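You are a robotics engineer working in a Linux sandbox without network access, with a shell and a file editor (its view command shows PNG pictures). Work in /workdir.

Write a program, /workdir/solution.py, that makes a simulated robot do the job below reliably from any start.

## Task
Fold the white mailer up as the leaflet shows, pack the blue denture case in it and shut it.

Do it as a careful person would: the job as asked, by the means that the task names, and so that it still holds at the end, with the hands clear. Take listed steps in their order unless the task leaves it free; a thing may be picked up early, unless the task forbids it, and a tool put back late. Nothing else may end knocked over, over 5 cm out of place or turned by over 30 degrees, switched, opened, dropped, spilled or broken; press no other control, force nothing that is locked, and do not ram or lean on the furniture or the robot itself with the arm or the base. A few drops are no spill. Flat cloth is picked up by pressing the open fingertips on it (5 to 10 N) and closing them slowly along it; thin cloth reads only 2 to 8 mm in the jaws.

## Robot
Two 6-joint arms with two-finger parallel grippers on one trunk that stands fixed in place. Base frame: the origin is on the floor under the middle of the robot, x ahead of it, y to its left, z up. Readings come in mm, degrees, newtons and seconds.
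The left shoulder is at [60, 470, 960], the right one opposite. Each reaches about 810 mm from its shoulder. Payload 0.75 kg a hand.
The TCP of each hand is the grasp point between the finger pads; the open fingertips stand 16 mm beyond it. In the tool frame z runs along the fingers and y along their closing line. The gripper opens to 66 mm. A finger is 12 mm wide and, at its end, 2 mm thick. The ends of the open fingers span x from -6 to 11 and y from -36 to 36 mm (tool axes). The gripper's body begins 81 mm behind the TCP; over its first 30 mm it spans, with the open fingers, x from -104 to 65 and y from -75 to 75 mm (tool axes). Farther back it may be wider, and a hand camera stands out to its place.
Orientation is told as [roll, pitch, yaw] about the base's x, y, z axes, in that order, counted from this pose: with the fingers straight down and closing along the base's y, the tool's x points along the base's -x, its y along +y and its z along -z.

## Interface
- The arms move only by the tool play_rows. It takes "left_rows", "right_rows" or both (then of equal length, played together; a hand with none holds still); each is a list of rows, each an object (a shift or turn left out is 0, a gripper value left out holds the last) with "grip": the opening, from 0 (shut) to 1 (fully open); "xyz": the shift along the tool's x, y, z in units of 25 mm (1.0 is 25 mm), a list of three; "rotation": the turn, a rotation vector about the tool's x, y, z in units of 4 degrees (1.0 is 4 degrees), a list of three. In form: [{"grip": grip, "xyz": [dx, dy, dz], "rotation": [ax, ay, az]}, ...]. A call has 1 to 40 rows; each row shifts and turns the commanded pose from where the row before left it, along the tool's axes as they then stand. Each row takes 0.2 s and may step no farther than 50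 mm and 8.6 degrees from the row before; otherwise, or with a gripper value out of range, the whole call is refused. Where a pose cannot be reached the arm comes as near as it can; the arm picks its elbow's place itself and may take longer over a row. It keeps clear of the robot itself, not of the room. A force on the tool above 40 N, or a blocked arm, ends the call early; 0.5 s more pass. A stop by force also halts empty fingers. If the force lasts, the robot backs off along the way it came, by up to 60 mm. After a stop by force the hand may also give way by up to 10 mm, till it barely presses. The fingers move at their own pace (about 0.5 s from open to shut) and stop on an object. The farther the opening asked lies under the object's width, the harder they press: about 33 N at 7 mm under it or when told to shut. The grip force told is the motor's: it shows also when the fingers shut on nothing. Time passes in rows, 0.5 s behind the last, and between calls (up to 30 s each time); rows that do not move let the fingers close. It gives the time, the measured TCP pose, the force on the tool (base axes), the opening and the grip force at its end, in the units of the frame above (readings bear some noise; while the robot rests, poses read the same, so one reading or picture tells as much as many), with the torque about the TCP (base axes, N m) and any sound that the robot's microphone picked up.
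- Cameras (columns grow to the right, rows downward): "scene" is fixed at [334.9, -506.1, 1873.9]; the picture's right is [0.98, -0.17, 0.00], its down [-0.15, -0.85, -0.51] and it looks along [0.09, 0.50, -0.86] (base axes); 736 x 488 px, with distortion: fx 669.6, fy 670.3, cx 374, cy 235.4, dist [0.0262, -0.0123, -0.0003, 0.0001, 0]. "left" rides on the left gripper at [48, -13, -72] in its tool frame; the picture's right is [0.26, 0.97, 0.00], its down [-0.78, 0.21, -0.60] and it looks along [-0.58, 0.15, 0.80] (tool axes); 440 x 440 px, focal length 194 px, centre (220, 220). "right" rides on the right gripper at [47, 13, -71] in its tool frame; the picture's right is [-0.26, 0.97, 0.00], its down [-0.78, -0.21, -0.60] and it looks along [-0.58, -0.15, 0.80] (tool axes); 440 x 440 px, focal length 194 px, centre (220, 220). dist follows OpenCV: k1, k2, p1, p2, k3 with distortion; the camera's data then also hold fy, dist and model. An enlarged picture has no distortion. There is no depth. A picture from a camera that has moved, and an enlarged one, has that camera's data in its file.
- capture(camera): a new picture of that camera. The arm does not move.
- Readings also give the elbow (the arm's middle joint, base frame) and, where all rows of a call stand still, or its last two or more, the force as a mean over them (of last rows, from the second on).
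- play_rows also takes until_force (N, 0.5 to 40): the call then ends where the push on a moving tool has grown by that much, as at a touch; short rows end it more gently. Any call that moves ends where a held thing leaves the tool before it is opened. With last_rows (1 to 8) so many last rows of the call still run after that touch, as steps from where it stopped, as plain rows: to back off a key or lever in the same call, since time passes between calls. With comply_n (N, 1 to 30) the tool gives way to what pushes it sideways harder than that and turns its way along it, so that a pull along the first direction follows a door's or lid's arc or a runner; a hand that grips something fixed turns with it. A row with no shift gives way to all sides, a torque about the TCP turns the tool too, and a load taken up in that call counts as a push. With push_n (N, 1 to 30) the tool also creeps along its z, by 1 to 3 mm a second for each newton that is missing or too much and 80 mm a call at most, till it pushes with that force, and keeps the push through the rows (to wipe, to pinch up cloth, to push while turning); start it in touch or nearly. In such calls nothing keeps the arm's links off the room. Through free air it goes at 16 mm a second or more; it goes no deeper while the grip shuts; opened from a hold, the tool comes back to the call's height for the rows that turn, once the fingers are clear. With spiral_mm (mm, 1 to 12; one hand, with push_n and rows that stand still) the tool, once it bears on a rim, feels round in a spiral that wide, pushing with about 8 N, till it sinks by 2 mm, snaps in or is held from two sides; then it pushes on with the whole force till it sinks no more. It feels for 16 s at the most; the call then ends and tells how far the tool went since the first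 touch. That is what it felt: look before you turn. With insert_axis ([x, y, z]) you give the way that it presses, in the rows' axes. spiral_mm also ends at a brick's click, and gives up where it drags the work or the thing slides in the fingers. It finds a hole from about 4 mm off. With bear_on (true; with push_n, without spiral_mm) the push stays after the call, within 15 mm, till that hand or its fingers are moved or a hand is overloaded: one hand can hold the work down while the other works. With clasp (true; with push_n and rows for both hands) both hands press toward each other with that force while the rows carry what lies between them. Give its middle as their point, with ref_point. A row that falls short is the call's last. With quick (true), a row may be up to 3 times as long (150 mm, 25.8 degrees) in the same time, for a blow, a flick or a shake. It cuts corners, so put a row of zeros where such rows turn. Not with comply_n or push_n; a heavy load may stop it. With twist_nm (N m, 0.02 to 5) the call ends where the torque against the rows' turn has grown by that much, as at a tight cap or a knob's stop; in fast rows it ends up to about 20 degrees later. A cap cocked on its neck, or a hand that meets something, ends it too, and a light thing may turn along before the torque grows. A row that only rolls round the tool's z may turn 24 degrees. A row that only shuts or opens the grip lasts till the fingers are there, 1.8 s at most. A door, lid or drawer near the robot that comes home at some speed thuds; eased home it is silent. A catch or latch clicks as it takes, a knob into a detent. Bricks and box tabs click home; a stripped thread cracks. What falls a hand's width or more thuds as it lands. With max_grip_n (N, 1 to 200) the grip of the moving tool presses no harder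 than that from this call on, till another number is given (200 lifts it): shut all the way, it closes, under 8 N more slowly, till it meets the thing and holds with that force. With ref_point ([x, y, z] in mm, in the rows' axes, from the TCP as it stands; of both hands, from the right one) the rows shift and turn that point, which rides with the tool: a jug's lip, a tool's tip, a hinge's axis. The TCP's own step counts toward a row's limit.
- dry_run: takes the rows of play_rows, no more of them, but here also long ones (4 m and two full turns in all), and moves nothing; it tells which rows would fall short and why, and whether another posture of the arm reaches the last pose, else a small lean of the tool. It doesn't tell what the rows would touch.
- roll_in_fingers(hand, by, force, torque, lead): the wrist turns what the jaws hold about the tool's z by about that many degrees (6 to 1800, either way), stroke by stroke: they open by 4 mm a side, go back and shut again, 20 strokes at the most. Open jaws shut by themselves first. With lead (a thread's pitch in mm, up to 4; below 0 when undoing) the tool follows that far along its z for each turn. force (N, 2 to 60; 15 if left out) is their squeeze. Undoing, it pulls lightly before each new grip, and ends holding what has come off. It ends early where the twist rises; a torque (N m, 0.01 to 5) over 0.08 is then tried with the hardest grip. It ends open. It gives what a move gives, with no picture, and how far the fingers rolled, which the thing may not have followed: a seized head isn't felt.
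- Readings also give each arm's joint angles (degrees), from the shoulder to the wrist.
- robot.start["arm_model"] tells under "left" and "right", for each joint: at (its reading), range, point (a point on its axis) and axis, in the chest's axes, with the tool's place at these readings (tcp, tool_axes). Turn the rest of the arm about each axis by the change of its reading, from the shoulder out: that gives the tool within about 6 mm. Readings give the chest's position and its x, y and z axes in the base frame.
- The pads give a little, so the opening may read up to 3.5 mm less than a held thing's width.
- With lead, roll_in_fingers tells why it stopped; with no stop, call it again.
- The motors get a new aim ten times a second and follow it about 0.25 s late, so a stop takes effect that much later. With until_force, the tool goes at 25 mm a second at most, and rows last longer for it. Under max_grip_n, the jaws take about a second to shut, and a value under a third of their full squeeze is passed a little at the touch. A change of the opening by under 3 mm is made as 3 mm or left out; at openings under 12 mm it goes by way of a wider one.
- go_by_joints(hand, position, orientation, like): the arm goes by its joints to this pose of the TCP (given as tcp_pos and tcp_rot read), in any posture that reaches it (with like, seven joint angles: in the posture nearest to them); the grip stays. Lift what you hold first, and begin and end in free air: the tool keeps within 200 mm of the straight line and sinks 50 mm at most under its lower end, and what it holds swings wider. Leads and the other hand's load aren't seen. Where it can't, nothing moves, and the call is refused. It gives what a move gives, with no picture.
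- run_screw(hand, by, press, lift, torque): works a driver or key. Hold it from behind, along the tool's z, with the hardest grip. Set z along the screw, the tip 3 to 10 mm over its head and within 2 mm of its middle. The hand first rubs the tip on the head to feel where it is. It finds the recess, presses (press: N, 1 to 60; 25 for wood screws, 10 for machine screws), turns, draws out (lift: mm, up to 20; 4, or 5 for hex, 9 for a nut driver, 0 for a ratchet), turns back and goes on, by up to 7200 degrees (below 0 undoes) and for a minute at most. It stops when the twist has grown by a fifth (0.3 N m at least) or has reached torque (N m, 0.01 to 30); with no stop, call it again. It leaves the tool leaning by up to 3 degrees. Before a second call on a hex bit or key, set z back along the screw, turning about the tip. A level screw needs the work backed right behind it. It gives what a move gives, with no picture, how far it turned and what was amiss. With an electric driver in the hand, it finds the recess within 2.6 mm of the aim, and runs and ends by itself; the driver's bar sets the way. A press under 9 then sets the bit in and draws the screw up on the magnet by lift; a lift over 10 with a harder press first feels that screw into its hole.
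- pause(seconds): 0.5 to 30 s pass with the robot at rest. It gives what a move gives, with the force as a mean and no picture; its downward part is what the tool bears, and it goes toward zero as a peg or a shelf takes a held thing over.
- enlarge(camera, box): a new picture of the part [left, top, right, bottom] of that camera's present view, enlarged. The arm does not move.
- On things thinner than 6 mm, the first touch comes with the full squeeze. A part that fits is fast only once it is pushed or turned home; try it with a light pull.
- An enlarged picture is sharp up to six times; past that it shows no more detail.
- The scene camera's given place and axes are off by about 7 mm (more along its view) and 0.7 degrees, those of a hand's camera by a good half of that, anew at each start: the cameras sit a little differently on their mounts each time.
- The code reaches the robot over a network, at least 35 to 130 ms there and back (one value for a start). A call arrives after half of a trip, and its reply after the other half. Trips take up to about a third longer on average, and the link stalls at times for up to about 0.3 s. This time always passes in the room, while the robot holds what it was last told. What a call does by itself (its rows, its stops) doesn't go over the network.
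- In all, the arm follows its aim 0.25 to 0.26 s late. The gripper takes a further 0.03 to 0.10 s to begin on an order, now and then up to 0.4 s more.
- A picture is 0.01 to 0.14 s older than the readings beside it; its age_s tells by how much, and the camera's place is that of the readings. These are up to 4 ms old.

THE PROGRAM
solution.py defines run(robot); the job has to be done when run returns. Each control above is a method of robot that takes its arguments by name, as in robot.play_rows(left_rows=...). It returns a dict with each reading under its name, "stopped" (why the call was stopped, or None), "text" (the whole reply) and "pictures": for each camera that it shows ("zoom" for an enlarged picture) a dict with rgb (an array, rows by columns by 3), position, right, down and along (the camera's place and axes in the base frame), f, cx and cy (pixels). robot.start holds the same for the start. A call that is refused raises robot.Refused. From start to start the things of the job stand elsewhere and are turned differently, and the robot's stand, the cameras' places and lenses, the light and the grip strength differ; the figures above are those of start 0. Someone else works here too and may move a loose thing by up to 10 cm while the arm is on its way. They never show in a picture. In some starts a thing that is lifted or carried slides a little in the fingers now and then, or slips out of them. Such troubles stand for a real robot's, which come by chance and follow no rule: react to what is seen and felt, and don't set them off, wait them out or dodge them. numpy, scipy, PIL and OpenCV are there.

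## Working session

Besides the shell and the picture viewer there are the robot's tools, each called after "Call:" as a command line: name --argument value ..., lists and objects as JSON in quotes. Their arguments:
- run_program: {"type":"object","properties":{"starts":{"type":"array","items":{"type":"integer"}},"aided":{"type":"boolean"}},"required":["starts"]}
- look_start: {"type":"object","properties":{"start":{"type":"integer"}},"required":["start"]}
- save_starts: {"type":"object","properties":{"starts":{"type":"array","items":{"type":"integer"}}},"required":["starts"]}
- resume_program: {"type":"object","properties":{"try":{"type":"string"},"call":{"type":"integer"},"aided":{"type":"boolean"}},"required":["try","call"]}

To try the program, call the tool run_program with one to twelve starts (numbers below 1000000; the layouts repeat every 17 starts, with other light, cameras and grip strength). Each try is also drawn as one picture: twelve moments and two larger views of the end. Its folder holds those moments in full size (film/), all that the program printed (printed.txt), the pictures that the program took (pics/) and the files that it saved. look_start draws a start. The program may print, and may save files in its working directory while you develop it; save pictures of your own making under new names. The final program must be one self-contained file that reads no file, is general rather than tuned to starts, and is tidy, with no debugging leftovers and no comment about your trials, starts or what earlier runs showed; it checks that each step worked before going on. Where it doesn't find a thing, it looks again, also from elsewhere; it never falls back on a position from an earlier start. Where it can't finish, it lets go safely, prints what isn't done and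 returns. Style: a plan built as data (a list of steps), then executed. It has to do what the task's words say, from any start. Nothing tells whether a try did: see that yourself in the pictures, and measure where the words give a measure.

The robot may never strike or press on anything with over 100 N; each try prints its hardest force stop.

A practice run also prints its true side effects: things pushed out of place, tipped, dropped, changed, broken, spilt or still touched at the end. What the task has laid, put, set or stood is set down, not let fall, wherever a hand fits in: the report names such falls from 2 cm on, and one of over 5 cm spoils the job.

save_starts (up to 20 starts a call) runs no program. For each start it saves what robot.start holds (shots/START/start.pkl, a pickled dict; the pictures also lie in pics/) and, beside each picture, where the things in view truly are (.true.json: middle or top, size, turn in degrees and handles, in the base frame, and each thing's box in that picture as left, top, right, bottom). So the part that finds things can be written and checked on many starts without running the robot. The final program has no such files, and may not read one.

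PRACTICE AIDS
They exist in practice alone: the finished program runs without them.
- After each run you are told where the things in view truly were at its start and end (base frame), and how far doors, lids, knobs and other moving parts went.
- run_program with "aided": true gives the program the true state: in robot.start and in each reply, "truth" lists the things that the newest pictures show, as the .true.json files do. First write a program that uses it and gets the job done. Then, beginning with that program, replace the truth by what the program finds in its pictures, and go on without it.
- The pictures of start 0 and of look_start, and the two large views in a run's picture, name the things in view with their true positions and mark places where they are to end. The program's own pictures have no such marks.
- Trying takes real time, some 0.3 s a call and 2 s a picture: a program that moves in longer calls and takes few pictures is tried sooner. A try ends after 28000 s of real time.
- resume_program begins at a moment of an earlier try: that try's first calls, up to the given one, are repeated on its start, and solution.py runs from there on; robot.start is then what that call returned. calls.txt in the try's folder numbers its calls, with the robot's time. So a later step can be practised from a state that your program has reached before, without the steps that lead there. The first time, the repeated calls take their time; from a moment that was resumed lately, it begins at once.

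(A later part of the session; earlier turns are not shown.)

```bash
cd /workdir && cat src/c_arm.py src/d_eye.py
```

```text
# ---------------------------------------------------------------- moving the arms

SAG = np.array([0.0, 0.15, 0.15, 1.0, 0.6, 0.0])  # degrees per N m of the arm's own weight
STIFFNESS = np.radians([43.0, 265.0, 227.0, 10.0, 37.0, 10.0])  # N m per degree
STICTION = np.array([0.21, 0.15, 0.3, 0.13, 0.1, 0.28])  # degrees
STICTION_PER_LOAD = np.array([0.0, 0.068, 0.0, 0.0, 0.0, 0.0])
ROW_MM, ROW_DEGREES, MOST_ROWS = 48.0, 8.3, 40
NO_PUSH, NO_AID = np.zeros(3), np.zeros(6)


class Failure(Exception):
    """A step could not be done."""


@dataclass
class Way:
    """A pose on a hand's way, the force that its fingertip is to exert there and the pace of getting there."""
    tool: np.ndarray
    push: np.ndarray = field(default_factory=lambda: NO_PUSH)
    pace: float = 25.0
    opening: float = None
    aid: np.ndarray = field(default_factory=lambda: NO_AID)


class Arm:
    """One arm: its readings, its commanded pose, and how its soft joints lag behind their command."""

    def __init__(self, hand, reply):
        self.hand = hand
        self.side = -1 if hand == "left" else 1
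        self.offsets = np.zeros(6)
        self.read(reply)
        self.goal = self.joints
        self.command = forward(hand, self.reading)
        self.trim = np.zeros(6)
        self.sense = np.zeros(6)
        self.load = NO_AID
        self.point = TIP
        self.opening = 66.0
        self.home = np.array([25.0 * self.side, -22.0, 112.0, 0.0, 75.0, 0.0])

    def read(self, reply):
        a, s = reply[self.hand + "_joint angles"], self.side
        coarse = np.array([s * a[0], a[1], a[3], s * a[4], a[5], s * a[6]])
        fine = nearest_posture(self.hand, read_pose(reply, self.hand), coarse)
        self.reading = (coarse + fine) / 2 if fine is not None and np.abs(fine - coarse).max() < 0.2 else coarse
        self.width = reply[self.hand + "_grip_width"]
        self.force = np.array(reply[self.hand + "_contact_force"])

    @property
    def joints(self):
        return self.reading + self.offsets

    @property
    def tool(self):
        return forward(self.hand, self.joints)

    @property
    def aimed(self):
        return forward(self.hand, self.goal)

    def correct(self, offsets):
        """Take up a better knowledge of how the joints stand against their readings."""
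        self.goal, self.offsets = self.goal + offsets - self.offsets, offsets

    def told_joints(self, q):
        s = self.side
        return [float(v) for v in (s * q[0], q[1], 0.0, q[2], s * q[3], q[4], s * q[5])]

    def order(self, q, load=NO_AID):
        """The joint command under which the arm rests at q, with its joints wound up by a load."""
        weight = gravity_torques(self.hand, q)
        lag = SAG * weight + self.trim - self.sense * (STICTION + STICTION_PER_LOAD * np.abs(weight))
        return np.clip(q - self.offsets - lag + load, JOINT_LOW + 0.3, JOINT_HIGH - 0.3)

    def levers(self, q):
        """How the working point moves with each joint, in metres for a radian."""
        tool, points, axes = chain(self.hand, q)
        return np.cross(axes, place(tool, self.point) - points) / 1000.0

    def stiffness(self):
        """Newtons for each millimetre that the working point is pushed aside."""
        levers = self.levers(self.goal)
        return np.linalg.inv(1000.0 * levers.T @ (levers * np.radians(1.0) / STIFFNESS[:, None]))

    def miss(self):
        return place(self.aimed, self.point) - place(self.tool, self.point)

    def trace(self, ways):
        """Joint postures, loads and openings along a way, one for each row."""
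        out, q, tool, load = [], self.goal, self.aimed, self.load
        for way in ways:
            far, turned = gap(tool, way.tool)
            count = int(max(1, np.ceil(far / way.pace - 0.01), np.ceil(turned / 6.0)))
            for k in range(1, count + 1):
                q = nearest_posture(self.hand, within_reach(self.hand, blend(tool, way.tool, k / count), self.point), q)
                if q is None or (q < JOINT_LOW).any() or (q > JOINT_HIGH).any():
                    raise Failure(f"the {self.hand} arm cannot follow its way")
                wanted = self.levers(q) @ way.push / STIFFNESS + way.aid
                out.append((q, load + (wanted - load) * k / count, way.opening))
            tool, load = way.tool, wanted
        return out

    def sweep(self, q, opening=None):
        """A trace straight through joint space, raised where the fingers would dip."""
        start, end = self.aimed, forward(self.hand, q)
        far, turned = gap(start, end)
        count = int(max(1, np.ceil(far / 36.0), np.ceil(turned / 7.0), np.ceil(np.abs(q - self.goal).max() / 7.0)))
        out = []
        for share in np.arange(1, count + 1) / count:
            between = self.goal + (q - self.goal) * share
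            tip = place(forward(self.hand, between), TIP)
            dip = (1 - share) * place(start, TIP)[2] + share * place(end, TIP)[2] - tip[2]
            between[1] -= np.degrees(max(dip, 0.0) / np.linalg.norm((tip - SHOULDER[self.hand])[:2]))
            out.append((between, NO_AID, opening))
        return out

    def rows(self, trace):
        """Rows that take the arm along a trace; the arm's state is moved on to its end."""
        rows = []
        for q, load, opening in trace:
            self.sense = np.where(np.abs(q - self.goal) > 0.04, np.sign(q - self.goal), self.sense)
            self.goal, self.load = q, load
            start, end = self.command, forward(self.hand, self.order(q, load))
            far, turned = gap(start, end)
            count = int(max(1, np.ceil(far / ROW_MM), np.ceil(turned / ROW_DEGREES)))
            for k in range(1, count + 1):
                target = blend(start, end, k / count)
                step = inverse(self.command) @ target
                rows.append({"xyz": [float(v) for v in step[:3, 3] / 25.0],
                             "rotation": [float(v) for v in rotation_vector(step[:3, :3]) / 4.0]})
                self.command = target
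            if opening is not None:
                self.opening = opening
                rows[-count]["grip"] = float(np.clip(opening / 66.0, 0.0, 1.0))
        return rows


class Rig:
    """Both arms."""

    def __init__(self, robot):
        self.robot = robot
        self.arms = {hand: Arm(hand, robot.start) for hand in HANDS}

    def take(self, reply):
        for arm in self.arms.values():
            arm.read(reply)
        return reply

    def play(self, traces, **options):
        rows = {hand: self.arms[hand].rows(trace) for hand, trace in traces.items()}
        length = max(len(r) for r in rows.values())
        for first in range(0, length, MOST_ROWS):
            part = {hand + "_rows": (r + [{"xyz": [0, 0, 0]}] * (length - len(r)))[first:first + MOST_ROWS]
                    for hand, r in rows.items()}
            reply = self.take(self.robot.play_rows(**part, **options))
            if reply["stopped"] or "out of reach" in reply["text"]:
                for hand in traces:
                    arm = self.arms[hand]
                    arm.command, arm.goal, arm.load = forward(hand, arm.reading), arm.joints, NO_AID
                raise Failure("an arm was stopped on its way")

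    def move(self, hand, *ways, **options):
        self.play({hand: self.arms[hand].trace(ways)}, **options)

    def sweep(self, hand, q, opening=None):
        self.play({hand: self.arms[hand].sweep(q, opening)})

    def follow(self, hand, ways, every=2, most=5.0):
        self.follow_together({hand: ways}, every, most)

    def follow_together(self, ways, every=2, most=5.0):
        """Go along ways against a resistance, helping each joint that lags with up to the most force."""
        aids, count = dict.fromkeys(ways, NO_AID), len(next(iter(ways.values())))
        for first in [*range(0, count, every), count - 1]:
            self.play({hand: self.arms[hand].trace([replace(way, aid=aids[hand]) for way in ways[hand][first:first + every]])
                       for hand in ways})
            for hand in ways:
                arm = self.arms[hand]
                bound = most * np.maximum(np.linalg.norm(arm.levers(arm.goal), axis=1), 0.03) / STIFFNESS
                aids[hand] = np.clip(aids[hand] + 0.7 * (arm.goal - arm.joints), -bound, bound)

    def lean(self, hand, tool, force):
        """Come into touch and bear on, without sliding aside."""
        arm, extra = self.arms[hand], NO_PUSH
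        self.move(hand, Way(tool, pace=4.0), Way(tool, 0.3 * force))
        level = np.array([1.0, 1.0, 0.0])
        first = arm.miss()
        for share in (0.65, 1.0, 1.0, 1.0):
            self.move(hand, Way(tool, share * force + extra), Way(tool, share * force + extra))
            slid = (arm.miss() - first) * level
            if share == 1.0 and np.linalg.norm(slid) < 1.5:
                break
            extra = limited(extra + 0.7 * level * (arm.stiffness() @ slid), 4.0)

    def settle(self, hand, within=0.8, tries=3):
        """In free air, trim the command until the fingertip is where it is meant to be."""
        arm = self.arms[hand]
        for _ in range(tries):
            if np.linalg.norm(arm.miss()) < within:
                break
            miss = arm.goal - arm.joints
            off = np.abs(miss) > 0.06
            arm.trim = arm.trim - miss * off
            arm.sense = np.where(off, np.sign(miss), arm.sense)
            self.play({hand: [(arm.goal, arm.load, None)]})

    def jump(self, hand, q):
        """Go by joints, through free air."""
        arm = self.arms[hand]
        arm.trim, arm.sense = np.zeros(6), np.sign(q - arm.joints)
        order = arm.order(q)
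        target = forward(hand, order)
        self.take(self.robot.go_by_joints(hand=hand, position=[float(v) for v in target[:3, 3]],
                                          orientation=[float(v) for v in told_angles(target)],
                                          like=arm.told_joints(order)))
        arm.command, arm.goal, arm.load = target, q, NO_AID


# ---------------------------------------------------------------- pictures

def nudge_of(six):
    return pose(from_rotation_vector(six[3:]), six[:3])


def sample(image, pixels):
    pixels = np.clip(pixels, -9, 9999).astype(np.float32)
    flat = pixels.reshape(len(pixels), -1, 2)
    out = cv2.remap(image, flat[..., 0], flat[..., 1], cv2.INTER_LINEAR, borderMode=cv2.BORDER_REPLICATE)
    return out.reshape(pixels.shape[:-1] + image.shape[2:])


class View:
    """A picture, with its camera's lens and place."""

    def __init__(self, picture):
        self.rgb = picture["rgb"].astype(np.float32)
        self.grey = cv2.GaussianBlur(self.rgb.mean(2), (0, 0), 0.7)
        self.size = np.array(self.grey.shape[::-1])
        u, _, v = np.linalg.svd(np.stack([picture[axis] for axis in ("right", "down", "along")], 1))
        self.told = self.frame = pose(u @ v, picture["position"])
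        self.focal = np.array([picture["f"], picture.get("fy", picture["f"])])
        self.centre = np.array([picture["cx"], picture["cy"]]) - 0.5
        self.bulge = picture.get("dist", (0.0, 0.0))[:2]

    def pixels(self, points, frame=None):
        seen = place(inverse(self.frame if frame is None else frame), points)
        ray = seen[..., :2] / np.maximum(seen[..., 2:], 1e-3)
        r2 = np.minimum((ray ** 2).sum(-1, keepdims=True), 1.0)
        return self.centre + self.focal * ray * (1 + self.bulge[0] * r2 + self.bulge[1] * r2 ** 2)

    def on_plane(self, pixels, height):
        ray = (np.asarray(pixels, float) - self.centre) / self.focal
        ray = ray / (1 + self.bulge[0] * (ray ** 2).sum(-1, keepdims=True))
        ray = np.concatenate([ray, np.ones_like(ray[..., :1])], -1) @ self.frame[:3, :3].T
        return self.frame[:3, 3] + ray * (height - self.frame[2, 3]) / ray[..., 2:]

    def shows(self, pixels, margin=3):
        return ((pixels > margin) & (pixels < self.size - 1 - margin)).all(-1)

    def unhidden(self, pixels):
        """False for the part of a hand's picture that its own fingers may fill."""
        on_hand = self.size[0] == self.size[1]
        return (pixels[..., 1] < self.centre[1] - 50 + np.abs(pixels[..., 0] - self.centre[0])) | (not on_hand)


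class Chart:
    """A picture laid out on the bench's plane: rows run along x, columns along y."""

    def __init__(self, view, height, step):
        self.origin, self.step = np.array([100.0, -520.0]), step
        self.cells = np.stack(np.meshgrid(np.arange(100.0, 860.0, step), np.arange(-520.0, 600.0, step),
                                          indexing="ij"), -1)
        self.points = np.concatenate([self.cells, np.full_like(self.cells[..., :1], height)], -1)
        pixels = view.pixels(self.points)
        self.seen = view.shows(pixels) & view.unhidden(pixels)
        blur = 0.4 * step * view.focal[0] / (1.3 * (view.frame[2, 3] - height))
        self.rgb = sample(cv2.GaussianBlur(view.rgb, (0, 0), blur), pixels)
        self.light = np.log(self.rgb.mean(2) + 6)
        self.slope = np.stack(np.gradient(self.light), -1) * self.seen[..., None]

    def indices(self, points):
        return np.rint((np.asarray(points)[..., 1::-1] - self.origin[::-1]) / self.step).astype(np.int32)

    def at(self, image, points):
        return sample(image, (np.asarray(points)[..., 1::-1] - self.origin[::-1]) / self.step)


# ---------------------------------------------------------------- the flat blank

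RIM = np.c_[OUTLINE[1], np.full(len(OUTLINE[1]), CARD)][OUTLINE[3]]
RIM_OUT = np.c_[OUTLINE[2], np.zeros(len(OUTLINE[2]))][OUTLINE[3]]


def search_blank(view, height):
    """The flat blank's rough pose anywhere on the bench, and how much of its outline is seen there."""
    chart = Chart(view, height + CARD, 4.0)
    slope = chart.slope / (np.linalg.norm(chart.slope, axis=2, keepdims=True) + 0.03)
    reach, best = 68, (-1.0, None)
    for yaw in range(-180, 180, 2):
        cells = np.rint(RIM @ turn_z(yaw).T / chart.step).astype(int) + reach
        score = 0.0
        for axis in range(2):
            kernel = np.zeros((2 * reach + 1,) * 2, np.float32)
            np.add.at(kernel, (cells[:, 0], cells[:, 1]), -(RIM_OUT @ turn_z(yaw).T)[:, axis] / len(RIM))
            score = score + cv2.filter2D(slope[..., axis].copy(), -1, kernel, borderType=cv2.BORDER_CONSTANT)
        if score.max() > best[0]:
            cell = np.unravel_index(score.argmax(), score.shape)
            best = (score.max(), pose(turn_z(yaw), (*chart.cells[cell], height)))
    return best[::-1]


def edge_normals(view, points, along, outward):
    pixels = view.pixels(points)
    tangent = view.pixels(points + 0.5 * along) - pixels
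    normals = tangent[:, ::-1] * (1, -1) / (np.linalg.norm(tangent, axis=1, keepdims=True) + 1e-9)
    side = ((view.pixels(points + 0.5 * outward) - pixels) * normals).sum(1, keepdims=True)
    return pixels, normals * np.where(side < 0, -1, 1)


def nearest_peak(strength, offsets, clear, reach):
    """For each row of edge strengths the offset and the height of the nearest clear peak."""
    rows = np.arange(len(strength))
    k = ((np.minimum(strength, clear) + 0.1 * strength) * np.exp(-0.5 * (offsets / reach) ** 2))[:, 1:-1].argmax(1) + 1
    for _ in range(3):
        climb = (strength[rows, k + 1] > strength[rows, k]).astype(int) - (strength[rows, k - 1] > strength[rows, k])
        k = np.clip(k + climb, 1, len(offsets) - 2)
    a, b, c = (strength[rows, k + d] for d in (-1, 0, 1))
    return offsets[k] + (offsets[1] - offsets[0]) * np.clip(0.5 * (a - c) / (a - 2 * b + c - 1e-6), -1, 1), b


def fit_lines(misses, start, spread, found, noise):
    """Robust least squares with a prior about zero; gives the parameters and the last misses."""
    x = start
    base = misses(x)
    slopes = np.stack([(misses(x + 0.01 * step) - base) / 0.01 for step in np.diag(spread)], 1)
    for _ in range(4):
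        weight = found / (1 + (base / noise) ** 2) ** 2 / (4 * noise) ** 2
        normal = slopes.T @ (slopes * weight[:, None]) + np.eye(len(x))
        step = np.linalg.solve(normal, -slopes.T @ (weight * base) - x / spread)
        x, base = x + step * spread, base + slopes @ step
    return x, base


def fit_blank(view, blank_at, spread, reaches):
    """Fits the parameters of the flat blank's pose to its bright outline; gives them, the number of
    outline points that agree and the number in view."""
    x, spread = np.zeros(len(spread)), np.asarray(spread, float)
    for reach in reaches:
        blank = blank_at(x)
        outward = RIM_OUT @ blank[:3, :3].T
        pixels, normals = edge_normals(view, place(blank, RIM), np.cross(blank[:3, 2], outward), outward)
        offsets = np.arange(-reach - 1, reach + 5.01, 0.5)
        grey = sample(view.grey, pixels[:, None] + offsets[:, None] * normals[:, None])
        shown = view.shows(pixels)
        if shown.sum() < 30:
            return x, 0, 1
        white = np.percentile(grey[shown], 85)
        free = (grey[:, :-10] > 0.5 * white) & (grey[:, 10:] > 0.22 * white)
        shift, height = nearest_peak((grey[:, :-10] - grey[:, 2:-8]) * free / white, offsets[1:-9], 0.1, reach)
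        found, goal = shown & (height > 0.03), (pixels * normals).sum(1) + shift
        x, misses = fit_lines(lambda p: (view.pixels(place(blank_at(p), RIM)) * normals).sum(1) - goal,
                              x, spread, found, max(0.5, reach / 4))
    return x, int((found & (np.abs(misses) < 1.0)).sum()), int((shown & free.any(1)).sum())


# ---------------------------------------------------------------- the bench and the case

def blank_cover(chart, poses, panels=PANELS):
    """The chart's cells under the flat blank's panels, at any of some poses."""
    covered = np.zeros(chart.seen.shape, np.uint8)
    for blank in poses:
        for name in panels:
            outline = PANELS[name][3]
            cv2.fillPoly(covered, [chart.indices(place(blank, np.c_[outline, np.zeros(len(outline))]))], 1)
    return covered > 0


def clearance(chart, taken):
    """For each cell the distance in mm to the nearest one that is taken."""
    return chart.step * cv2.distanceTransform((~taken).astype(np.uint8), cv2.DIST_L2, 5)


def find_bench_edge(views, blank):
    """The bench's plainest edge near the robot, as a frame on it with its y pointing inward.
    Only lines at the bench's height fall together when pictures from many places are laid on its plane."""
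    lines, weights = 0.0, 0.5
    for view in views:
        chart = Chart(view, blank[2, 3], 2.0)
        slope = chart.slope[..., 0] + 1j * chart.slope[..., 1]
        weight = chart.seen * (view.focal[0] / np.linalg.norm(chart.points - view.frame[:3, 3], axis=2)) ** 2
        lines, weights = lines + weight * slope ** 2 / (np.abs(slope) ** 2 + 0.0009), weights + weight
    chosen = (chart.cells[..., 0] > PLATE_X + 30) & (clearance(chart, blank_cover(chart, [blank])) > 5) & (weights > 0.8)
    cells, lines, found = chart.cells[chosen], (lines / weights)[chosen], []
    for heading in np.arange(80.0, 280.0, 0.5):
        normal = turn_z(heading)[:2, 0]
        votes = 2.0 * (lines * np.exp(-2j * np.radians(heading))).real.clip(0)
        where = (cells @ normal + 1200.0) / 2.0
        score = sum(np.bincount(where.astype(int) + k, votes * share, 1200)
                    for k, share in enumerate((1 - where % 1, where % 1)))
        score = score - np.maximum(np.roll(score, 4), np.roll(score, -4))
        far = 2.0 * np.arange(1200) - 1200.0
        score[far < (place(blank, RIM)[:, :2] @ normal).max() - 25] = 0
        found.append((score.max(), heading, far[score.argmax()]))
    score, heading, far = max(found)
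    return level(*(far * turn_z(heading)[:2, 0]), blank[2, 3], heading + 90) if score > 90 else None


CASE_WIDTH, CASE_LENGTH, CASE_HEIGHT = 56.0, 80.0, 28.0


def case_hull(corner=14.0):
    ring = np.radians(np.arange(0.0, 360.0, 15.0) + 7.5)
    ring = np.stack([np.cos(ring), np.sin(ring)], 1)
    middles = np.sign(ring) * (CASE_WIDTH / 2 - corner, CASE_LENGTH / 2 - corner)
    return np.vstack([np.c_[middles + (corner - inset) * ring, np.full(len(ring), z)]
                      for inset, z in ((2.5, 0.5), (0.0, 4.0), (0.0, CASE_HEIGHT - 4.0), (3.0, CASE_HEIGHT))])


CASE_HULL = case_hull()


def blueness(rgb):
    rgb = cv2.GaussianBlur(rgb, (0, 0), 0.7)
    return (rgb[..., 2] - rgb[..., 0]) / (rgb.sum(2) / 1.5 + 20)


def blue_patches(view):
    """The outlines of the blue things in a picture, with parts that a label divides joined, largest first."""
    blue = blueness(view.rgb)
    plain = np.median(blue)
    mask = (blue > plain + max(0.16, 0.45 * (np.percentile(blue, 99.9) - plain))).astype(np.uint8)
    mask = cv2.medianBlur(mask, 3)
    reach = int(np.sqrt(mask.sum()) * 0.5) | 1
    count, labels = cv2.connectedComponents(cv2.dilate(mask, np.ones((reach, reach), np.uint8)))
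    patches = [np.argwhere((labels == k) & (mask > 0))[:, ::-1] for k in range(1, count)]
    return sorted((p for p in patches if len(p) > 40), key=len, reverse=True)


def find_case(view, height):
    """The pose of the case standing on a surface at this height, and how far its outline misses, in mm."""
    compass = np.radians(np.arange(0.0, 360.0, 7.5))
    compass = np.stack([np.cos(compass), np.sin(compass)])
    best = (None, np.inf)
    for patch in blue_patches(view)[:3]:
        outline = cv2.convexHull(patch.astype(np.int32))[:, 0]
        extent = (view.on_plane(outline, height + 20)[:, :2] @ compass).max(0)
        middle = view.on_plane(patch.mean(0), height + 22)
        pixel = np.linalg.norm(view.on_plane(patch.mean(0) + (0.7, 0.7), height + 22) - middle)

        def case_at(x):
            return pose(turn_z(x[2]), (middle[0] + x[0], middle[1] + x[1], height))

        def misses(x):
            flat = view.on_plane(view.pixels(place(case_at(x), CASE_HULL)), height + 20)
            return (flat[:, :2] @ compass).max(0) - extent - 0.3 * pixel

        x = min((np.array([0.0, 0.0, yaw]) for yaw in range(-90, 90, 6)), key=lambda x: np.std(misses(x)))
        for noise in (6.0, 3.0, 1.5, 1.0):
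            x, left = fit_lines(misses, x, np.array([50.0, 50.0, 900.0]), np.ones(len(extent)), noise)
        if np.percentile(np.abs(left), 85) < best[1]:
            best = (case_at(x), np.percentile(np.abs(left), 85))
    return best
```

```bash
cd /workdir && cat src/e_cal.py src/f_room.py src/g_job.py
```

```text
# ---------------------------------------------------------------- calibrating arms and cameras on the flat blank

BENCH_HEIGHT = 740.0  # a first guess only; the cameras measure it
MIDDLE = np.array([388.0, 52.0])  # where both hands work well
OFFSET_SPREAD = np.array([1.0, 0.6, 0.6, 2.2, 2.0, 2.5])
MOUNT_SPREAD = np.array([3.0, 3.0, 4.0, 0.45, 0.45, 0.45])
SCENE_SPREAD = np.array([6.0, 6.0, 10.0, 0.6, 0.6, 0.6])
SIGHT_NOISE = np.array([0.5, 0.5, 0.5, 0.2, 0.2, 0.2])
MARKS = np.array([(x, y, CARD) for x in (-150.0, 150.0) for y in (-80.0, 200.0)])


def rough_turn(view, blank):
    """The turn of a hand's camera that best lays the blank's outline on the bright edges of its picture."""
    light = cv2.GaussianBlur(np.log(view.grey + 0.3 * np.percentile(view.grey, 95)), (0, 0), 2.5)
    slope = np.stack(np.gradient(light)[::-1], -1)
    slope = slope / (np.linalg.norm(slope, axis=2, keepdims=True) + 0.01)
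    points, outward = place(blank, RIM[::2]), RIM_OUT[::2] @ blank[:3, :3].T
    normals = edge_normals(view, points, np.cross(UP, outward), outward)[1]

    def score(angles):
        pixels = view.pixels(points, view.frame @ pose(from_rotation_vector(angles)))
        return -((sample(slope, pixels) * normals).sum(1) * view.shows(pixels)).sum()

    steps = np.arange(-9.0, 9.1, 1.0)
    return pose(from_rotation_vector(max(((a, b, c) for a in steps for b in steps for c in steps[::3]), key=score)))


@dataclass
class Sight:
    """A hand's picture of the flat blank, and where the blank lay in it, in the camera's frame."""
    hand: str
    reading: np.ndarray
    view: View
    lie: int
    blank: np.ndarray = None


class Eyes:
    """The cameras, with what has been learnt of their true places."""

    def __init__(self, rig):
        self.rig = rig
        start = rig.robot.start["pictures"]
        self.scene = View(start["scene"])
        self.lenses = {hand: View(start[hand]) for hand in HANDS}
        self.told_mounts = {hand: inverse(arm.tool) @ self.lenses[hand].told for hand, arm in rig.arms.items()}
        self.mounts = dict(self.told_mounts)
        self.lies, self.sights, self.scene_views = [], [], []

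    def overview(self):
        view = View(self.rig.robot.capture(camera="scene")["pictures"]["scene"])
        view.frame = self.scene.frame
        return view

    def close_up(self, points, margin=25.0):
        """An enlarged picture of the scene round some points."""
        scale = self.scene.focal[0] / np.linalg.norm(points.mean(0) - self.scene.frame[:3, 3])
        pixels, size = self.scene.pixels(points), self.scene.size
        low, high = pixels.min(0) - margin * scale, pixels.max(0) + margin * scale
        half = size / 2 * np.clip(((high - low) / size).max(), 1 / 6, 1.0)
        middle = np.clip((low + high) / 2, half, size - half)
        box = [int(v) for v in (*np.ceil(middle - half), *np.floor(middle + half))]
        view = View(self.rig.robot.enlarge(camera="scene", box=box)["pictures"]["zoom"])
        view.frame = self.relaid(view)
        return view

    def hand_view(self, hand):
        view = View(self.rig.robot.capture(camera=hand)["pictures"][hand])
        view.frame = self.rig.arms[hand].tool @ self.mounts[hand]
        return view

    def hidden_share(self, hand, q, height):
        """How much of an arm stands between the scene camera and the middle of the bench."""
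        below = self.scene.on_plane(self.scene.pixels(np.vstack(arm_points(hand, q))), height)
        return np.clip(1.5 - np.linalg.norm(below[:, :2] - MIDDLE - (60.0, -20.0), axis=1) / 320.0, 0.0, 1.0).mean()

    def viewpoints(self, hand, blank, count, seed):
        """Postures over the work, as unlike as can be, from which the hand's camera sees much of the blank."""
        chance, lens, height = np.random.default_rng(seed), self.lenses[hand], blank[2, 3]
        middle, rim, found = np.r_[(blank[:2, 3] + MIDDLE) / 2, height], place(blank, RIM[::4]), []
        for _ in range(2500):
            spot = middle + chance.uniform((-80, -100, 95), (60, 80, 135))
            heading = bearing(spot - SHOULDER[hand]) + chance.uniform(-55, 55)
            tool = pose(attitude(heading, chance.uniform(5, 58), chance.uniform(-180, 180)), spot)
            q = easy_posture(hand, tool, 15.0)
            if q is not None and room(hand, q, height + 60) > 14:
                pixels = lens.pixels(rim, tool @ self.mounts[hand])
                found.append(((lens.shows(pixels, 15) & lens.unhidden(pixels)).mean(), q))
        found = np.array([q for _, q in sorted(found, key=lambda f: -f[0])[:max(40, len(found) // 4)]])
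        weights, chosen = np.array([2.0, 1.0, 1.0, 0.8, 1.0, 0.5]), [found[0]]
        while len(chosen) < count:
            apart = np.linalg.norm((found[:, None] - np.array(chosen)) * weights, axis=2).min(1)
            chosen.append(found[apart.argmax()])
        return sorted(chosen, key=lambda q: q[5])

    def measure(self, sight):
        """Finds the blank in a hand's picture, starting from where it is expected."""
        view, lie = sight.view, self.lies[sight.lie]
        view.frame = forward(sight.hand, sight.reading + self.rig.arms[sight.hand].offsets) @ self.mounts[sight.hand]
        view.frame = view.frame @ rough_turn(view, lie)
        x, good, shown = fit_blank(view, lambda p: lie @ nudge_of(p), [20, 20, 20, 6, 6, 6], (12, 8, 5, 4, 3, 2, 2))
        sight.blank = inverse(view.frame) @ lie @ nudge_of(x) if good > max(130, 0.75 * shown) else None

    def adjust(self):
        """Fits joint offsets, camera mounts and the blank's places to all sights; gives the typical miss in mm."""
        sights, first = [s for s in self.sights if s.blank is not None], self.lies
        spread = np.r_[OFFSET_SPREAD, MOUNT_SPREAD, OFFSET_SPREAD, MOUNT_SPREAD, 20.0, [15.0, 15.0, 2.0] * len(first)]

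        def unpack(z):
            x = z * spread
            offsets = dict(zip(HANDS, (x[:6], x[12:18])))
            mounts = {hand: self.told_mounts[hand] @ nudge_of(x[k:k + 6]) for hand, k in zip(HANDS, (6, 18))}
            lift = pose(position=x[24] * UP)
            return offsets, mounts, [lift @ slid(lie, p) for lie, p in zip(first, x[25:].reshape(-1, 3))]

        def misses(z):
            offsets, mounts, lies = unpack(z)
            rows = []
            for s in sights:
                seen = lies[s.lie] @ inverse(s.blank) @ inverse(mounts[s.hand])
                step = inverse(forward(s.hand, s.reading + offsets[s.hand])) @ seen
                rows.append(np.r_[step[:3, 3], rotation_vector(step[:3, :3])])
            return np.array(rows)

        def costs(z):
            scaled = misses(z) / SIGHT_NOISE
            return np.r_[(scaled / (1 + (scaled ** 2).sum(1, keepdims=True) / 25) ** 0.25).ravel(), z]

        z = least_squares(costs, np.zeros(len(spread)), diff_step=1e-4, max_nfev=25).x
        offsets, self.mounts, self.lies = unpack(z)
        for hand, arm in self.rig.arms.items():
            arm.correct(offsets[hand])
        return np.median(np.linalg.norm(misses(z)[:, :3], axis=1))

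    def place_scene(self):
        """Corrects the scene camera's place so that the blank, wherever it was seen, comes to lie where it truly lay."""
        def costs(z):
            frame = self.scene.told @ nudge_of(z * SCENE_SPREAD)
            return np.r_[np.ravel([view.pixels(place(lie, MARKS), frame @ inverse(self.scene.told) @ view.told) - pixels
                                   for (view, pixels), lie in zip(self.scene_views, self.lies)]) / 0.4, z]

        self.scene.frame = self.scene.told @ nudge_of(least_squares(costs, np.zeros(6), diff_step=1e-4).x * SCENE_SPREAD)

    def find_blank(self):
        """Finds the flat blank with the scene camera; gives the number of the place where it lies."""
        height = self.lies[-1][2, 3] if self.lies else BENCH_HEIGHT
        rough = search_blank(self.overview(), height)[0]
        view = self.close_up(place(rough, RIM))
        blank = rough @ level(*fit_blank(view, lambda p: rough @ level(*p), [10, 10, 20, 3], (12, 8, 5, 3, 2))[0])
        x, good, shown = fit_blank(view, lambda p: blank @ nudge_of(p), [5, 5, 5, 1, 1, 1], (3, 2))
        if good < max(200, 0.5 * shown):
            raise Failure("the flat mailer is not to be seen")
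        seen = place(blank @ nudge_of(x), MARKS)
        if not self.lies or np.abs(self.scene_views[-1][0].pixels(seen, self.relaid(self.scene_views[-1][0]))
                                   - self.scene_views[-1][1]).max() > 2.5:
            self.lies = self.lies + [level(*blank[:2, 3], self.lies[0][2, 3] if self.lies else blank[2, 3], bearing(blank[:, 0]))]
            self.scene_views.append((view, view.pixels(seen)))
        return len(self.lies) - 1

    def relaid(self, view):
        """The true frame of a picture of the scene camera."""
        return self.scene.frame @ inverse(self.scene.told) @ view.told


# ---------------------------------------------------------------- making room on the bench

EDGE_INSET = 70.0  # the floor's middle lies this far in when the front wall overhangs the edge
WORK_INSET, WORK_YAW = 84.0, -80.0
CASE_RING = CASE_HULL[24:48:2] * (1, 1, 0)
BLANK_RING = RIM[::6]
DRAG_SPOTS = [(0, -20), (0, 80), (0, 175), (0, 228)] + [(s * x, y) for s in (-1, 1)
                                                        for x, y in ((105, 10), (165, 0), (45, 140), (88, 160), (98, 75))]


def between(a, b, count=8):
    return [blend(a, b, k / count) for k in range(count + 1)]


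def touching(point, axes, opening=0.0):
    """The tool pose in which the lowest edge of the fingertips rests on a level surface at a point."""
    low = ((finger_edges(0, opening, np.zeros(1)) - TIP) @ axes.T)[:, 2].min()
    return pose(axes, point - low * UP - axes @ TIP)


def best_pressing(hand, spots, turns, floor, tall=None):
    """The roomiest way for a hand to press along a row of spots while it turns with them: the room, and the tools."""
    best, radial = (-np.inf, None), bearing(spots[len(spots) // 2] - SHOULDER[hand]) - np.mean(turns)
    for lean in (22, 34, 45, 53):
        for swing in (0, -25, 25, -50, 50):
            tools = [touching(spot, attitude(radial + swing + turned, lean, 0)) for spot, turned in zip(spots, turns)]
            postures = [easy_posture(hand, tool) for tool in tools]
            if all(q is not None for q in postures):
                least = min(room(hand, q, floor) for q in postures)
                if tall is not None:
                    least = min(least, min(hand_gap(tool, tall) for tool in tools) - 8)
                best = max(best, (min(least, 14) - 0.02 * (abs(swing) + lean), tools), key=lambda b: b[0])
        if best[0] > 11:
            break
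    return best


class Room:
    """Where the bench ends and what else stands on it, and from that where the work is to be done."""

    def __init__(self, scene, edge, blank, case):
        self.edge, self.height = edge, edge[2, 3]
        self.chart = chart = Chart(scene, self.height, 4.0)
        own = blank_cover(chart, [blank]).astype(np.uint8)
        shaded = np.vstack([CASE_HULL, CASE_HULL * (1.5, 1.35, 0)])
        cv2.fillConvexPoly(own, cv2.convexHull(chart.indices(
            scene.on_plane(scene.pixels(place(case, shaded)), self.height))), 1)
        steep = np.linalg.norm(cv2.GaussianBlur(chart.slope, (0, 0), 0.8), axis=2) > 0.05
        things = steep & (clearance(chart, own > 0) > 9) & (self.inset(chart.points) > 15) & (chart.cells[..., 0] > 270)
        self.free = clearance(chart, things & (clearance(chart, ~chart.seen) > 9))
        self.known = np.minimum(self.free, clearance(chart, ~chart.seen))
        self.overhang = max((edge @ level(along, EDGE_INSET, 0, 0) for along in np.arange(-900.0, 900.0, 5.0)),
                            key=lambda at: min(self.gap(self.free, at, BLANK_RING), 22) - 0.3 * abs(at[0, 3] - 370))
        self.work = level(*MIDDLE, self.height, WORK_YAW)
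        self.work[:3, 3] += edge[:3, 1] * max(0.0, WORK_INSET - self.inset(self.work[:3, 3]))

    def inset(self, points):
        return place(inverse(self.edge), points)[..., 1]

    def gap(self, distances, at, ring):
        return self.chart.at(distances, place(at, ring)).min()

    def crowding(self, distances, route, ring, wanted):
        """How much a thing that is slid along a route comes nearer to others than is wanted."""
        poses = [at for a, b in zip(route, route[1:]) for at in between(a, b)[1:]]
        return np.mean([max(0.0, wanted - self.gap(distances, at, ring)) ** 2 for at in poses])

    def route(self, distances, start, goal, ring, wanted):
        """Poses by which a thing is slid to a goal, round what is in its way."""
        chance, half = np.random.default_rng(0), blend(start, goal, 0.5)
        routes = [[start, goal]]
        if self.crowding(distances, routes[0], ring, wanted) > 4:
            routes += [[start, slid(half, chance.normal(0, (60, 60, 2 + gap(start, goal)[1] / 3))), goal] for _ in range(150)]

        def cost(route):
            length = sum(np.dot(gap(a, b), (1, 2)) for a, b in zip(route, route[1:]))
            off_bench = max(0.0, 60 - min(self.inset(at[:3, 3]) for at in route))
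            return length + 8 * self.crowding(distances, route, ring, wanted) + 20 * off_bench

        return min(routes, key=cost)

    def blank_route(self, blank, goal):
        return self.route(self.free, blank, goal, BLANK_RING, 14)

    def work_zone(self, blank):
        """Distances from all that the blank and the fingers will sweep over."""
        route = self.blank_route(blank, self.overhang)
        swept = blank_cover(self.chart, [at for a, b in zip(route, route[1:]) for at in between(a, b)])
        flat = [name for name in PANELS if name.endswith(("floor", "outer", "top", "inner"))]
        swept |= blank_cover(self.chart, between(self.overhang, self.work) + [slid(self.work, (90, 0, 0))], flat)
        return clearance(self.chart, swept)

    def case_stroke(self, start, goal, tall=None, hands=HANDS):
        """The hand that best slides the case from one pose to another: the room, the hand and its tools."""
        poses = between(start, goal, 2)
        spots = [at[:3, 3] + CASE_HEIGHT * UP for at in poses]
        turns = [wrap(bearing(at[:, 0]) - bearing(start[:, 0])) for at in poses]
        return max(((*best_pressing(hand, spots, turns, self.height + CASE_HEIGHT + 3, tall), hand) for hand in hands),
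                   key=lambda option: option[0])

    def case_places(self, case, distances, turns=(0, -15, 15, -30, 30)):
        """Poses near by where the case would stand free, each with its room and the effort of getting there."""
        near = (distances > 28) & (self.inset(self.chart.points) > 45) & (self.chart.cells[..., 0] > 300)
        for point in self.chart.points[::2, ::2][near[::2, ::2]]:
            far = np.linalg.norm(point - case[:3, 3])
            for turned in (t for t in turns if abs(t) < 0.3 * far + 1 and far < 330):
                at = pose(case[:3, :3] @ turn_z(turned), point)
                yield at, self.gap(distances, at, CASE_RING), far + abs(turned)

    def case_parking(self, case, blank):
        """Where to slide the case so that it is out of the way and can be fetched later; None if it may stay."""
        zone = self.work_zone(blank)
        if self.gap(zone, case, CASE_RING) > 9:
            return None
        now = np.minimum(self.free, clearance(self.chart, blank_cover(self.chart, [blank])))
        box = box_points(self.work, {"front": 85, "back": 85})
        places = sorted(((effort + 9 * max(0.0, 20 - spare), at) for at, spare, effort in
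                         self.case_places(case, np.minimum(zone, self.known)) if spare > 4), key=lambda p: p[0])
        options = []
        for cost, at in places[:400:2]:
            cost += 4 * self.crowding(now, [case, at], CASE_RING, 10)
            if not options or cost < min(options, key=lambda o: o[0])[0]:
                least = min(self.case_stroke(case, at)[0], self.case_stroke(at, at, box, ("right",))[0])
                options += [(cost + 25 * max(0.0, 6 - least), at)] * bool(least > 0)
        if not options:
            raise Failure("there is no free place for the case")
        return min(options, key=lambda o: o[0])[1]

    def blank_stroke(self, blank, goal):
        """A stroke of both hands that takes the blank toward a goal: its end, and each hand's spot and tools."""
        for share in (1.0, 0.7, 0.5, 0.33, 0.2):
            poses = between(blank, blend(blank, goal, share), 4)
            tracks = {spot: np.array([place(at, (*spot, CARD)) for at in poses]) for spot in DRAG_SPOTS}
            tracks = {spot: track for spot, track in tracks.items() if self.inset(track).min() > 25}
            ways = {hand: {spot: best_pressing(hand, track, np.zeros(5), self.height + 15) for spot, track in tracks.items()}
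                    for hand in HANDS}
            pairs = [(min(ways["left"][a][0], ways["right"][b][0], ((tracks[a] - tracks[b])[:, 1].min() - 110) / 4)
                      + 0.01 * np.linalg.norm(np.subtract(a, b)), a, b) for a in tracks for b in tracks]
            if pairs and max(pairs)[0] > 6:
                spots = dict(zip(HANDS, max(pairs)[1:]))
                return poses[-1], {hand: (spot, ways[hand][spot][1][0][:3, :3]) for hand, spot in spots.items()}
        raise Failure("the hands cannot reach the blank")


# ---------------------------------------------------------------- handling the mailer

SIDE = {"left": -1, "right": 1}
OTHER = {"left": "right", "right": "left"}


def sided(vector, hand):
    """A point or offset that is given for the mailer's right side, on either side."""
    return np.array([SIDE[hand] * vector[0], *vector[1:]], float)


def sided_attitude(angles, hand):
    heading, lean, roll = angles
    return (heading, lean, roll) if hand == "right" else (180 - heading, lean, -roll)


def part_way(a, b, share):
    return tuple(np.add(a, share * np.subtract(b, a)))


def raised(tool, height):
    return pose(tool[:3, :3], tool[:3, 3] + height * UP)


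@dataclass
class Key:
    """A moment of a fold: the creases' angles, and the tool's attitude, opening and push at it."""
    angles: tuple
    attitude: tuple
    opening: float = 0.0
    force: float = 0.0


def between_keys(keys, step=9.0):
    out = [keys[0]]
    for a, b in zip(keys, keys[1:]):
        count = max(1, int(np.ceil(np.abs(np.subtract(b.angles, a.angles)).sum() / step)))
        for share in np.arange(1, count + 1) / count:
            out.append(Key(*(np.add(u, np.subtract(v, u) * share) for u, v in zip(vars(a).values(), vars(b).values()))))
    return out


class Bench:
    """The arms at work, with what is known of the mailer's place, its creases and the case."""

    def __init__(self, robot):
        self.rig = Rig(robot)
        self.eyes = Eyes(self.rig)
        self.room = self.box = self.case = None
        self.angles = dict.fromkeys(CREASES, 0.0)
        self.busy = set()

    # -------- looking

    def look(self, creases=()):
        """Measures the mailer's place and some of its creases anew."""
        self.box, self.angles = self.eyes.track(self.box, self.angles, creases)

    def confirm(self):
        """Before the first touch: the mailer must still be where the hand is bound for."""
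        box = self.box
        self.look()
        far, turned = gap(box, self.box)
        if far > 3.5 or turned > 2.5:
            raise Failure("the mailer has been moved")
        self.box = box

    def see_case(self, hand):
        """Measures the case's place with a hand's camera; false if it is not plainly in view."""
        case, miss = find_case(self.eyes.hand_view(hand), self.box[2, 3])
        self.case = case if miss < 3.5 else self.case
        return miss < 3.5

    # -------- poses

    def at(self, point, axes, tip=TIP):
        """The tool pose that puts a fingertip at a point; point and axes are in the mailer frame."""
        return self.box @ pose(axes, np.asarray(point, float) - axes @ tip)

    def resting(self, point, angles, opening=0.0):
        return self.box @ touching(np.array(point, float), attitude(*angles), opening)

    def shifted(self, tool, offset):
        return pose(tool[:3, :3], tool[:3, 3] + self.box[:3, :3] @ offset)

    def backward(self, tool):
        return -self.box[:3, :3].T @ tool[:3, 2]

    def frame(self, panel, **angles):
        return panel_frames({**self.angles, **angles})[panel]

    def touch(self, panel, spot, angles, key, finger):
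        """The way point at which a finger just touches a panel's outer face, with its tip over a spot of it."""
        frame = self.frame(panel, **angles)
        axes, tip = attitude(*key.attitude), fingertip(finger, key.opening)
        flat = (finger_edges(finger, key.opening) - tip) @ axes.T @ frame[:3, :3] + (*spot, 0.0)
        depth = flat[inside_outline(PANELS[panel][3], flat), 2].max()
        return Way(self.at(place(frame, (*spot, -depth)), axes, tip), key.force * self.box[:3, :3] @ frame[:3, 2],
                   pace=12.0, opening=key.opening)

    def arc(self, panel, spot, creases, keys, finger=0):
        return [self.touch(panel, spot, dict(zip(creases, key.angles)), key, finger) for key in between_keys(keys)]

    def on_front_wall(self, x, angle, sway, roll, radius=26.0):
        """The tool pose for holding the front wall from above, swayed in the wall's plane."""
        frame = self.frame("front", front=angle)
        along = frame[:3, :3] @ (np.sin(np.radians(sway)), np.cos(np.radians(sway)), 0.0)
        return self.at(place(frame, (x, -FLOOR_Y - radius, CARD / 2)), aim(along, roll * frame[:3, 2]))

    def tipped(self, axis, pivot, degrees):
        r = turn(unit(axis), degrees)
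        return self.box @ pose(r, pivot - r @ pivot)

    # -------- moves

    def wait(self, seconds):
        self.rig.take(self.rig.robot.pause(seconds=seconds))

    def travel(self, hand, tool, opening=None, tip=TIP):
        """Through free air to a pose."""
        q = easy_posture(hand, within_reach(hand, tool, tip))
        if q is None:
            raise Failure(f"the {hand} arm cannot reach its work")
        self.rig.arms[hand].point = tip
        self.rig.sweep(hand, q, opening)

    def approach(self, hand, tool, offsets, opening, tip=TIP, check=None):
        """Come up to a pose by way of places beside it, and stop exactly at the last of them."""
        stops = [self.shifted(tool, offset) for offset in offsets]
        self.travel(hand, stops[0], opening, tip)
        if check or not self.busy:
            (check or self.confirm)()
        self.busy.add(hand)
        self.rig.move(hand, *(Way(stop) for stop in stops[1:]))
        self.rig.settle(hand)

    def withdraw(self, hand, offsets, rest=True):
        start = self.rig.arms[hand].aimed
        self.rig.move(hand, *(Way(self.shifted(start, offset), pace=20.0) for offset in offsets))
        self.busy.discard(hand)
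        if rest:
            self.rest(hand)

    def rest(self, hand):
        self.rig.sweep(hand, self.rig.arms[hand].home)

    def press(self, hand, tool, force, opening=0.0, check=None):
        """Set the fingertips down on something flat."""
        back = self.backward(tool)
        self.approach(hand, tool, [90 * back + (0, 0, 20), 8 * back], opening, check=check)
        self.rig.move(hand, Way(tool, pace=5.0), Way(tool, -force * UP))

    def unpress(self, hand, rest=True):
        self.withdraw(hand, [(0, 0, 0), (0, 0, 5), 90 * self.backward(self.rig.arms[hand].aimed) + (0, 0, 20)], rest)

    def grip(self, hand, tool, opening=26.0, back=80.0):
        away = self.backward(tool)
        self.approach(hand, tool, [(back + 30) * away, 12 * away], opening)
        self.rig.move(hand, Way(tool, pace=8.0))
        self.rig.move(hand, Way(tool, opening=0.0), Way(tool), Way(tool))

    def ungrip(self, hand, opening=24.0, back=100.0, rest=True):
        tool = self.rig.arms[hand].aimed
        self.rig.move(hand, Way(tool), Way(tool, opening=opening), Way(tool))
        self.withdraw(hand, [back * self.backward(tool)], rest)

    def bear(self, hand, force):
        self.rig.move(hand, Way(self.rig.arms[hand].aimed, -force * UP))

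    def carry(self, hand, boxes, share=1.0):
        """Take the held mailer through some poses; the hand makes only a share of their turn."""
        tool = self.rig.arms[hand].aimed
        ends = [box @ inverse(self.box) @ tool for box in boxes]
        self.rig.move(hand, *(Way(pose(blend(tool, end, share)[:3, :3], end[:3, 3]), pace=20.0) for end in ends))
        self.box = boxes[-1]
```

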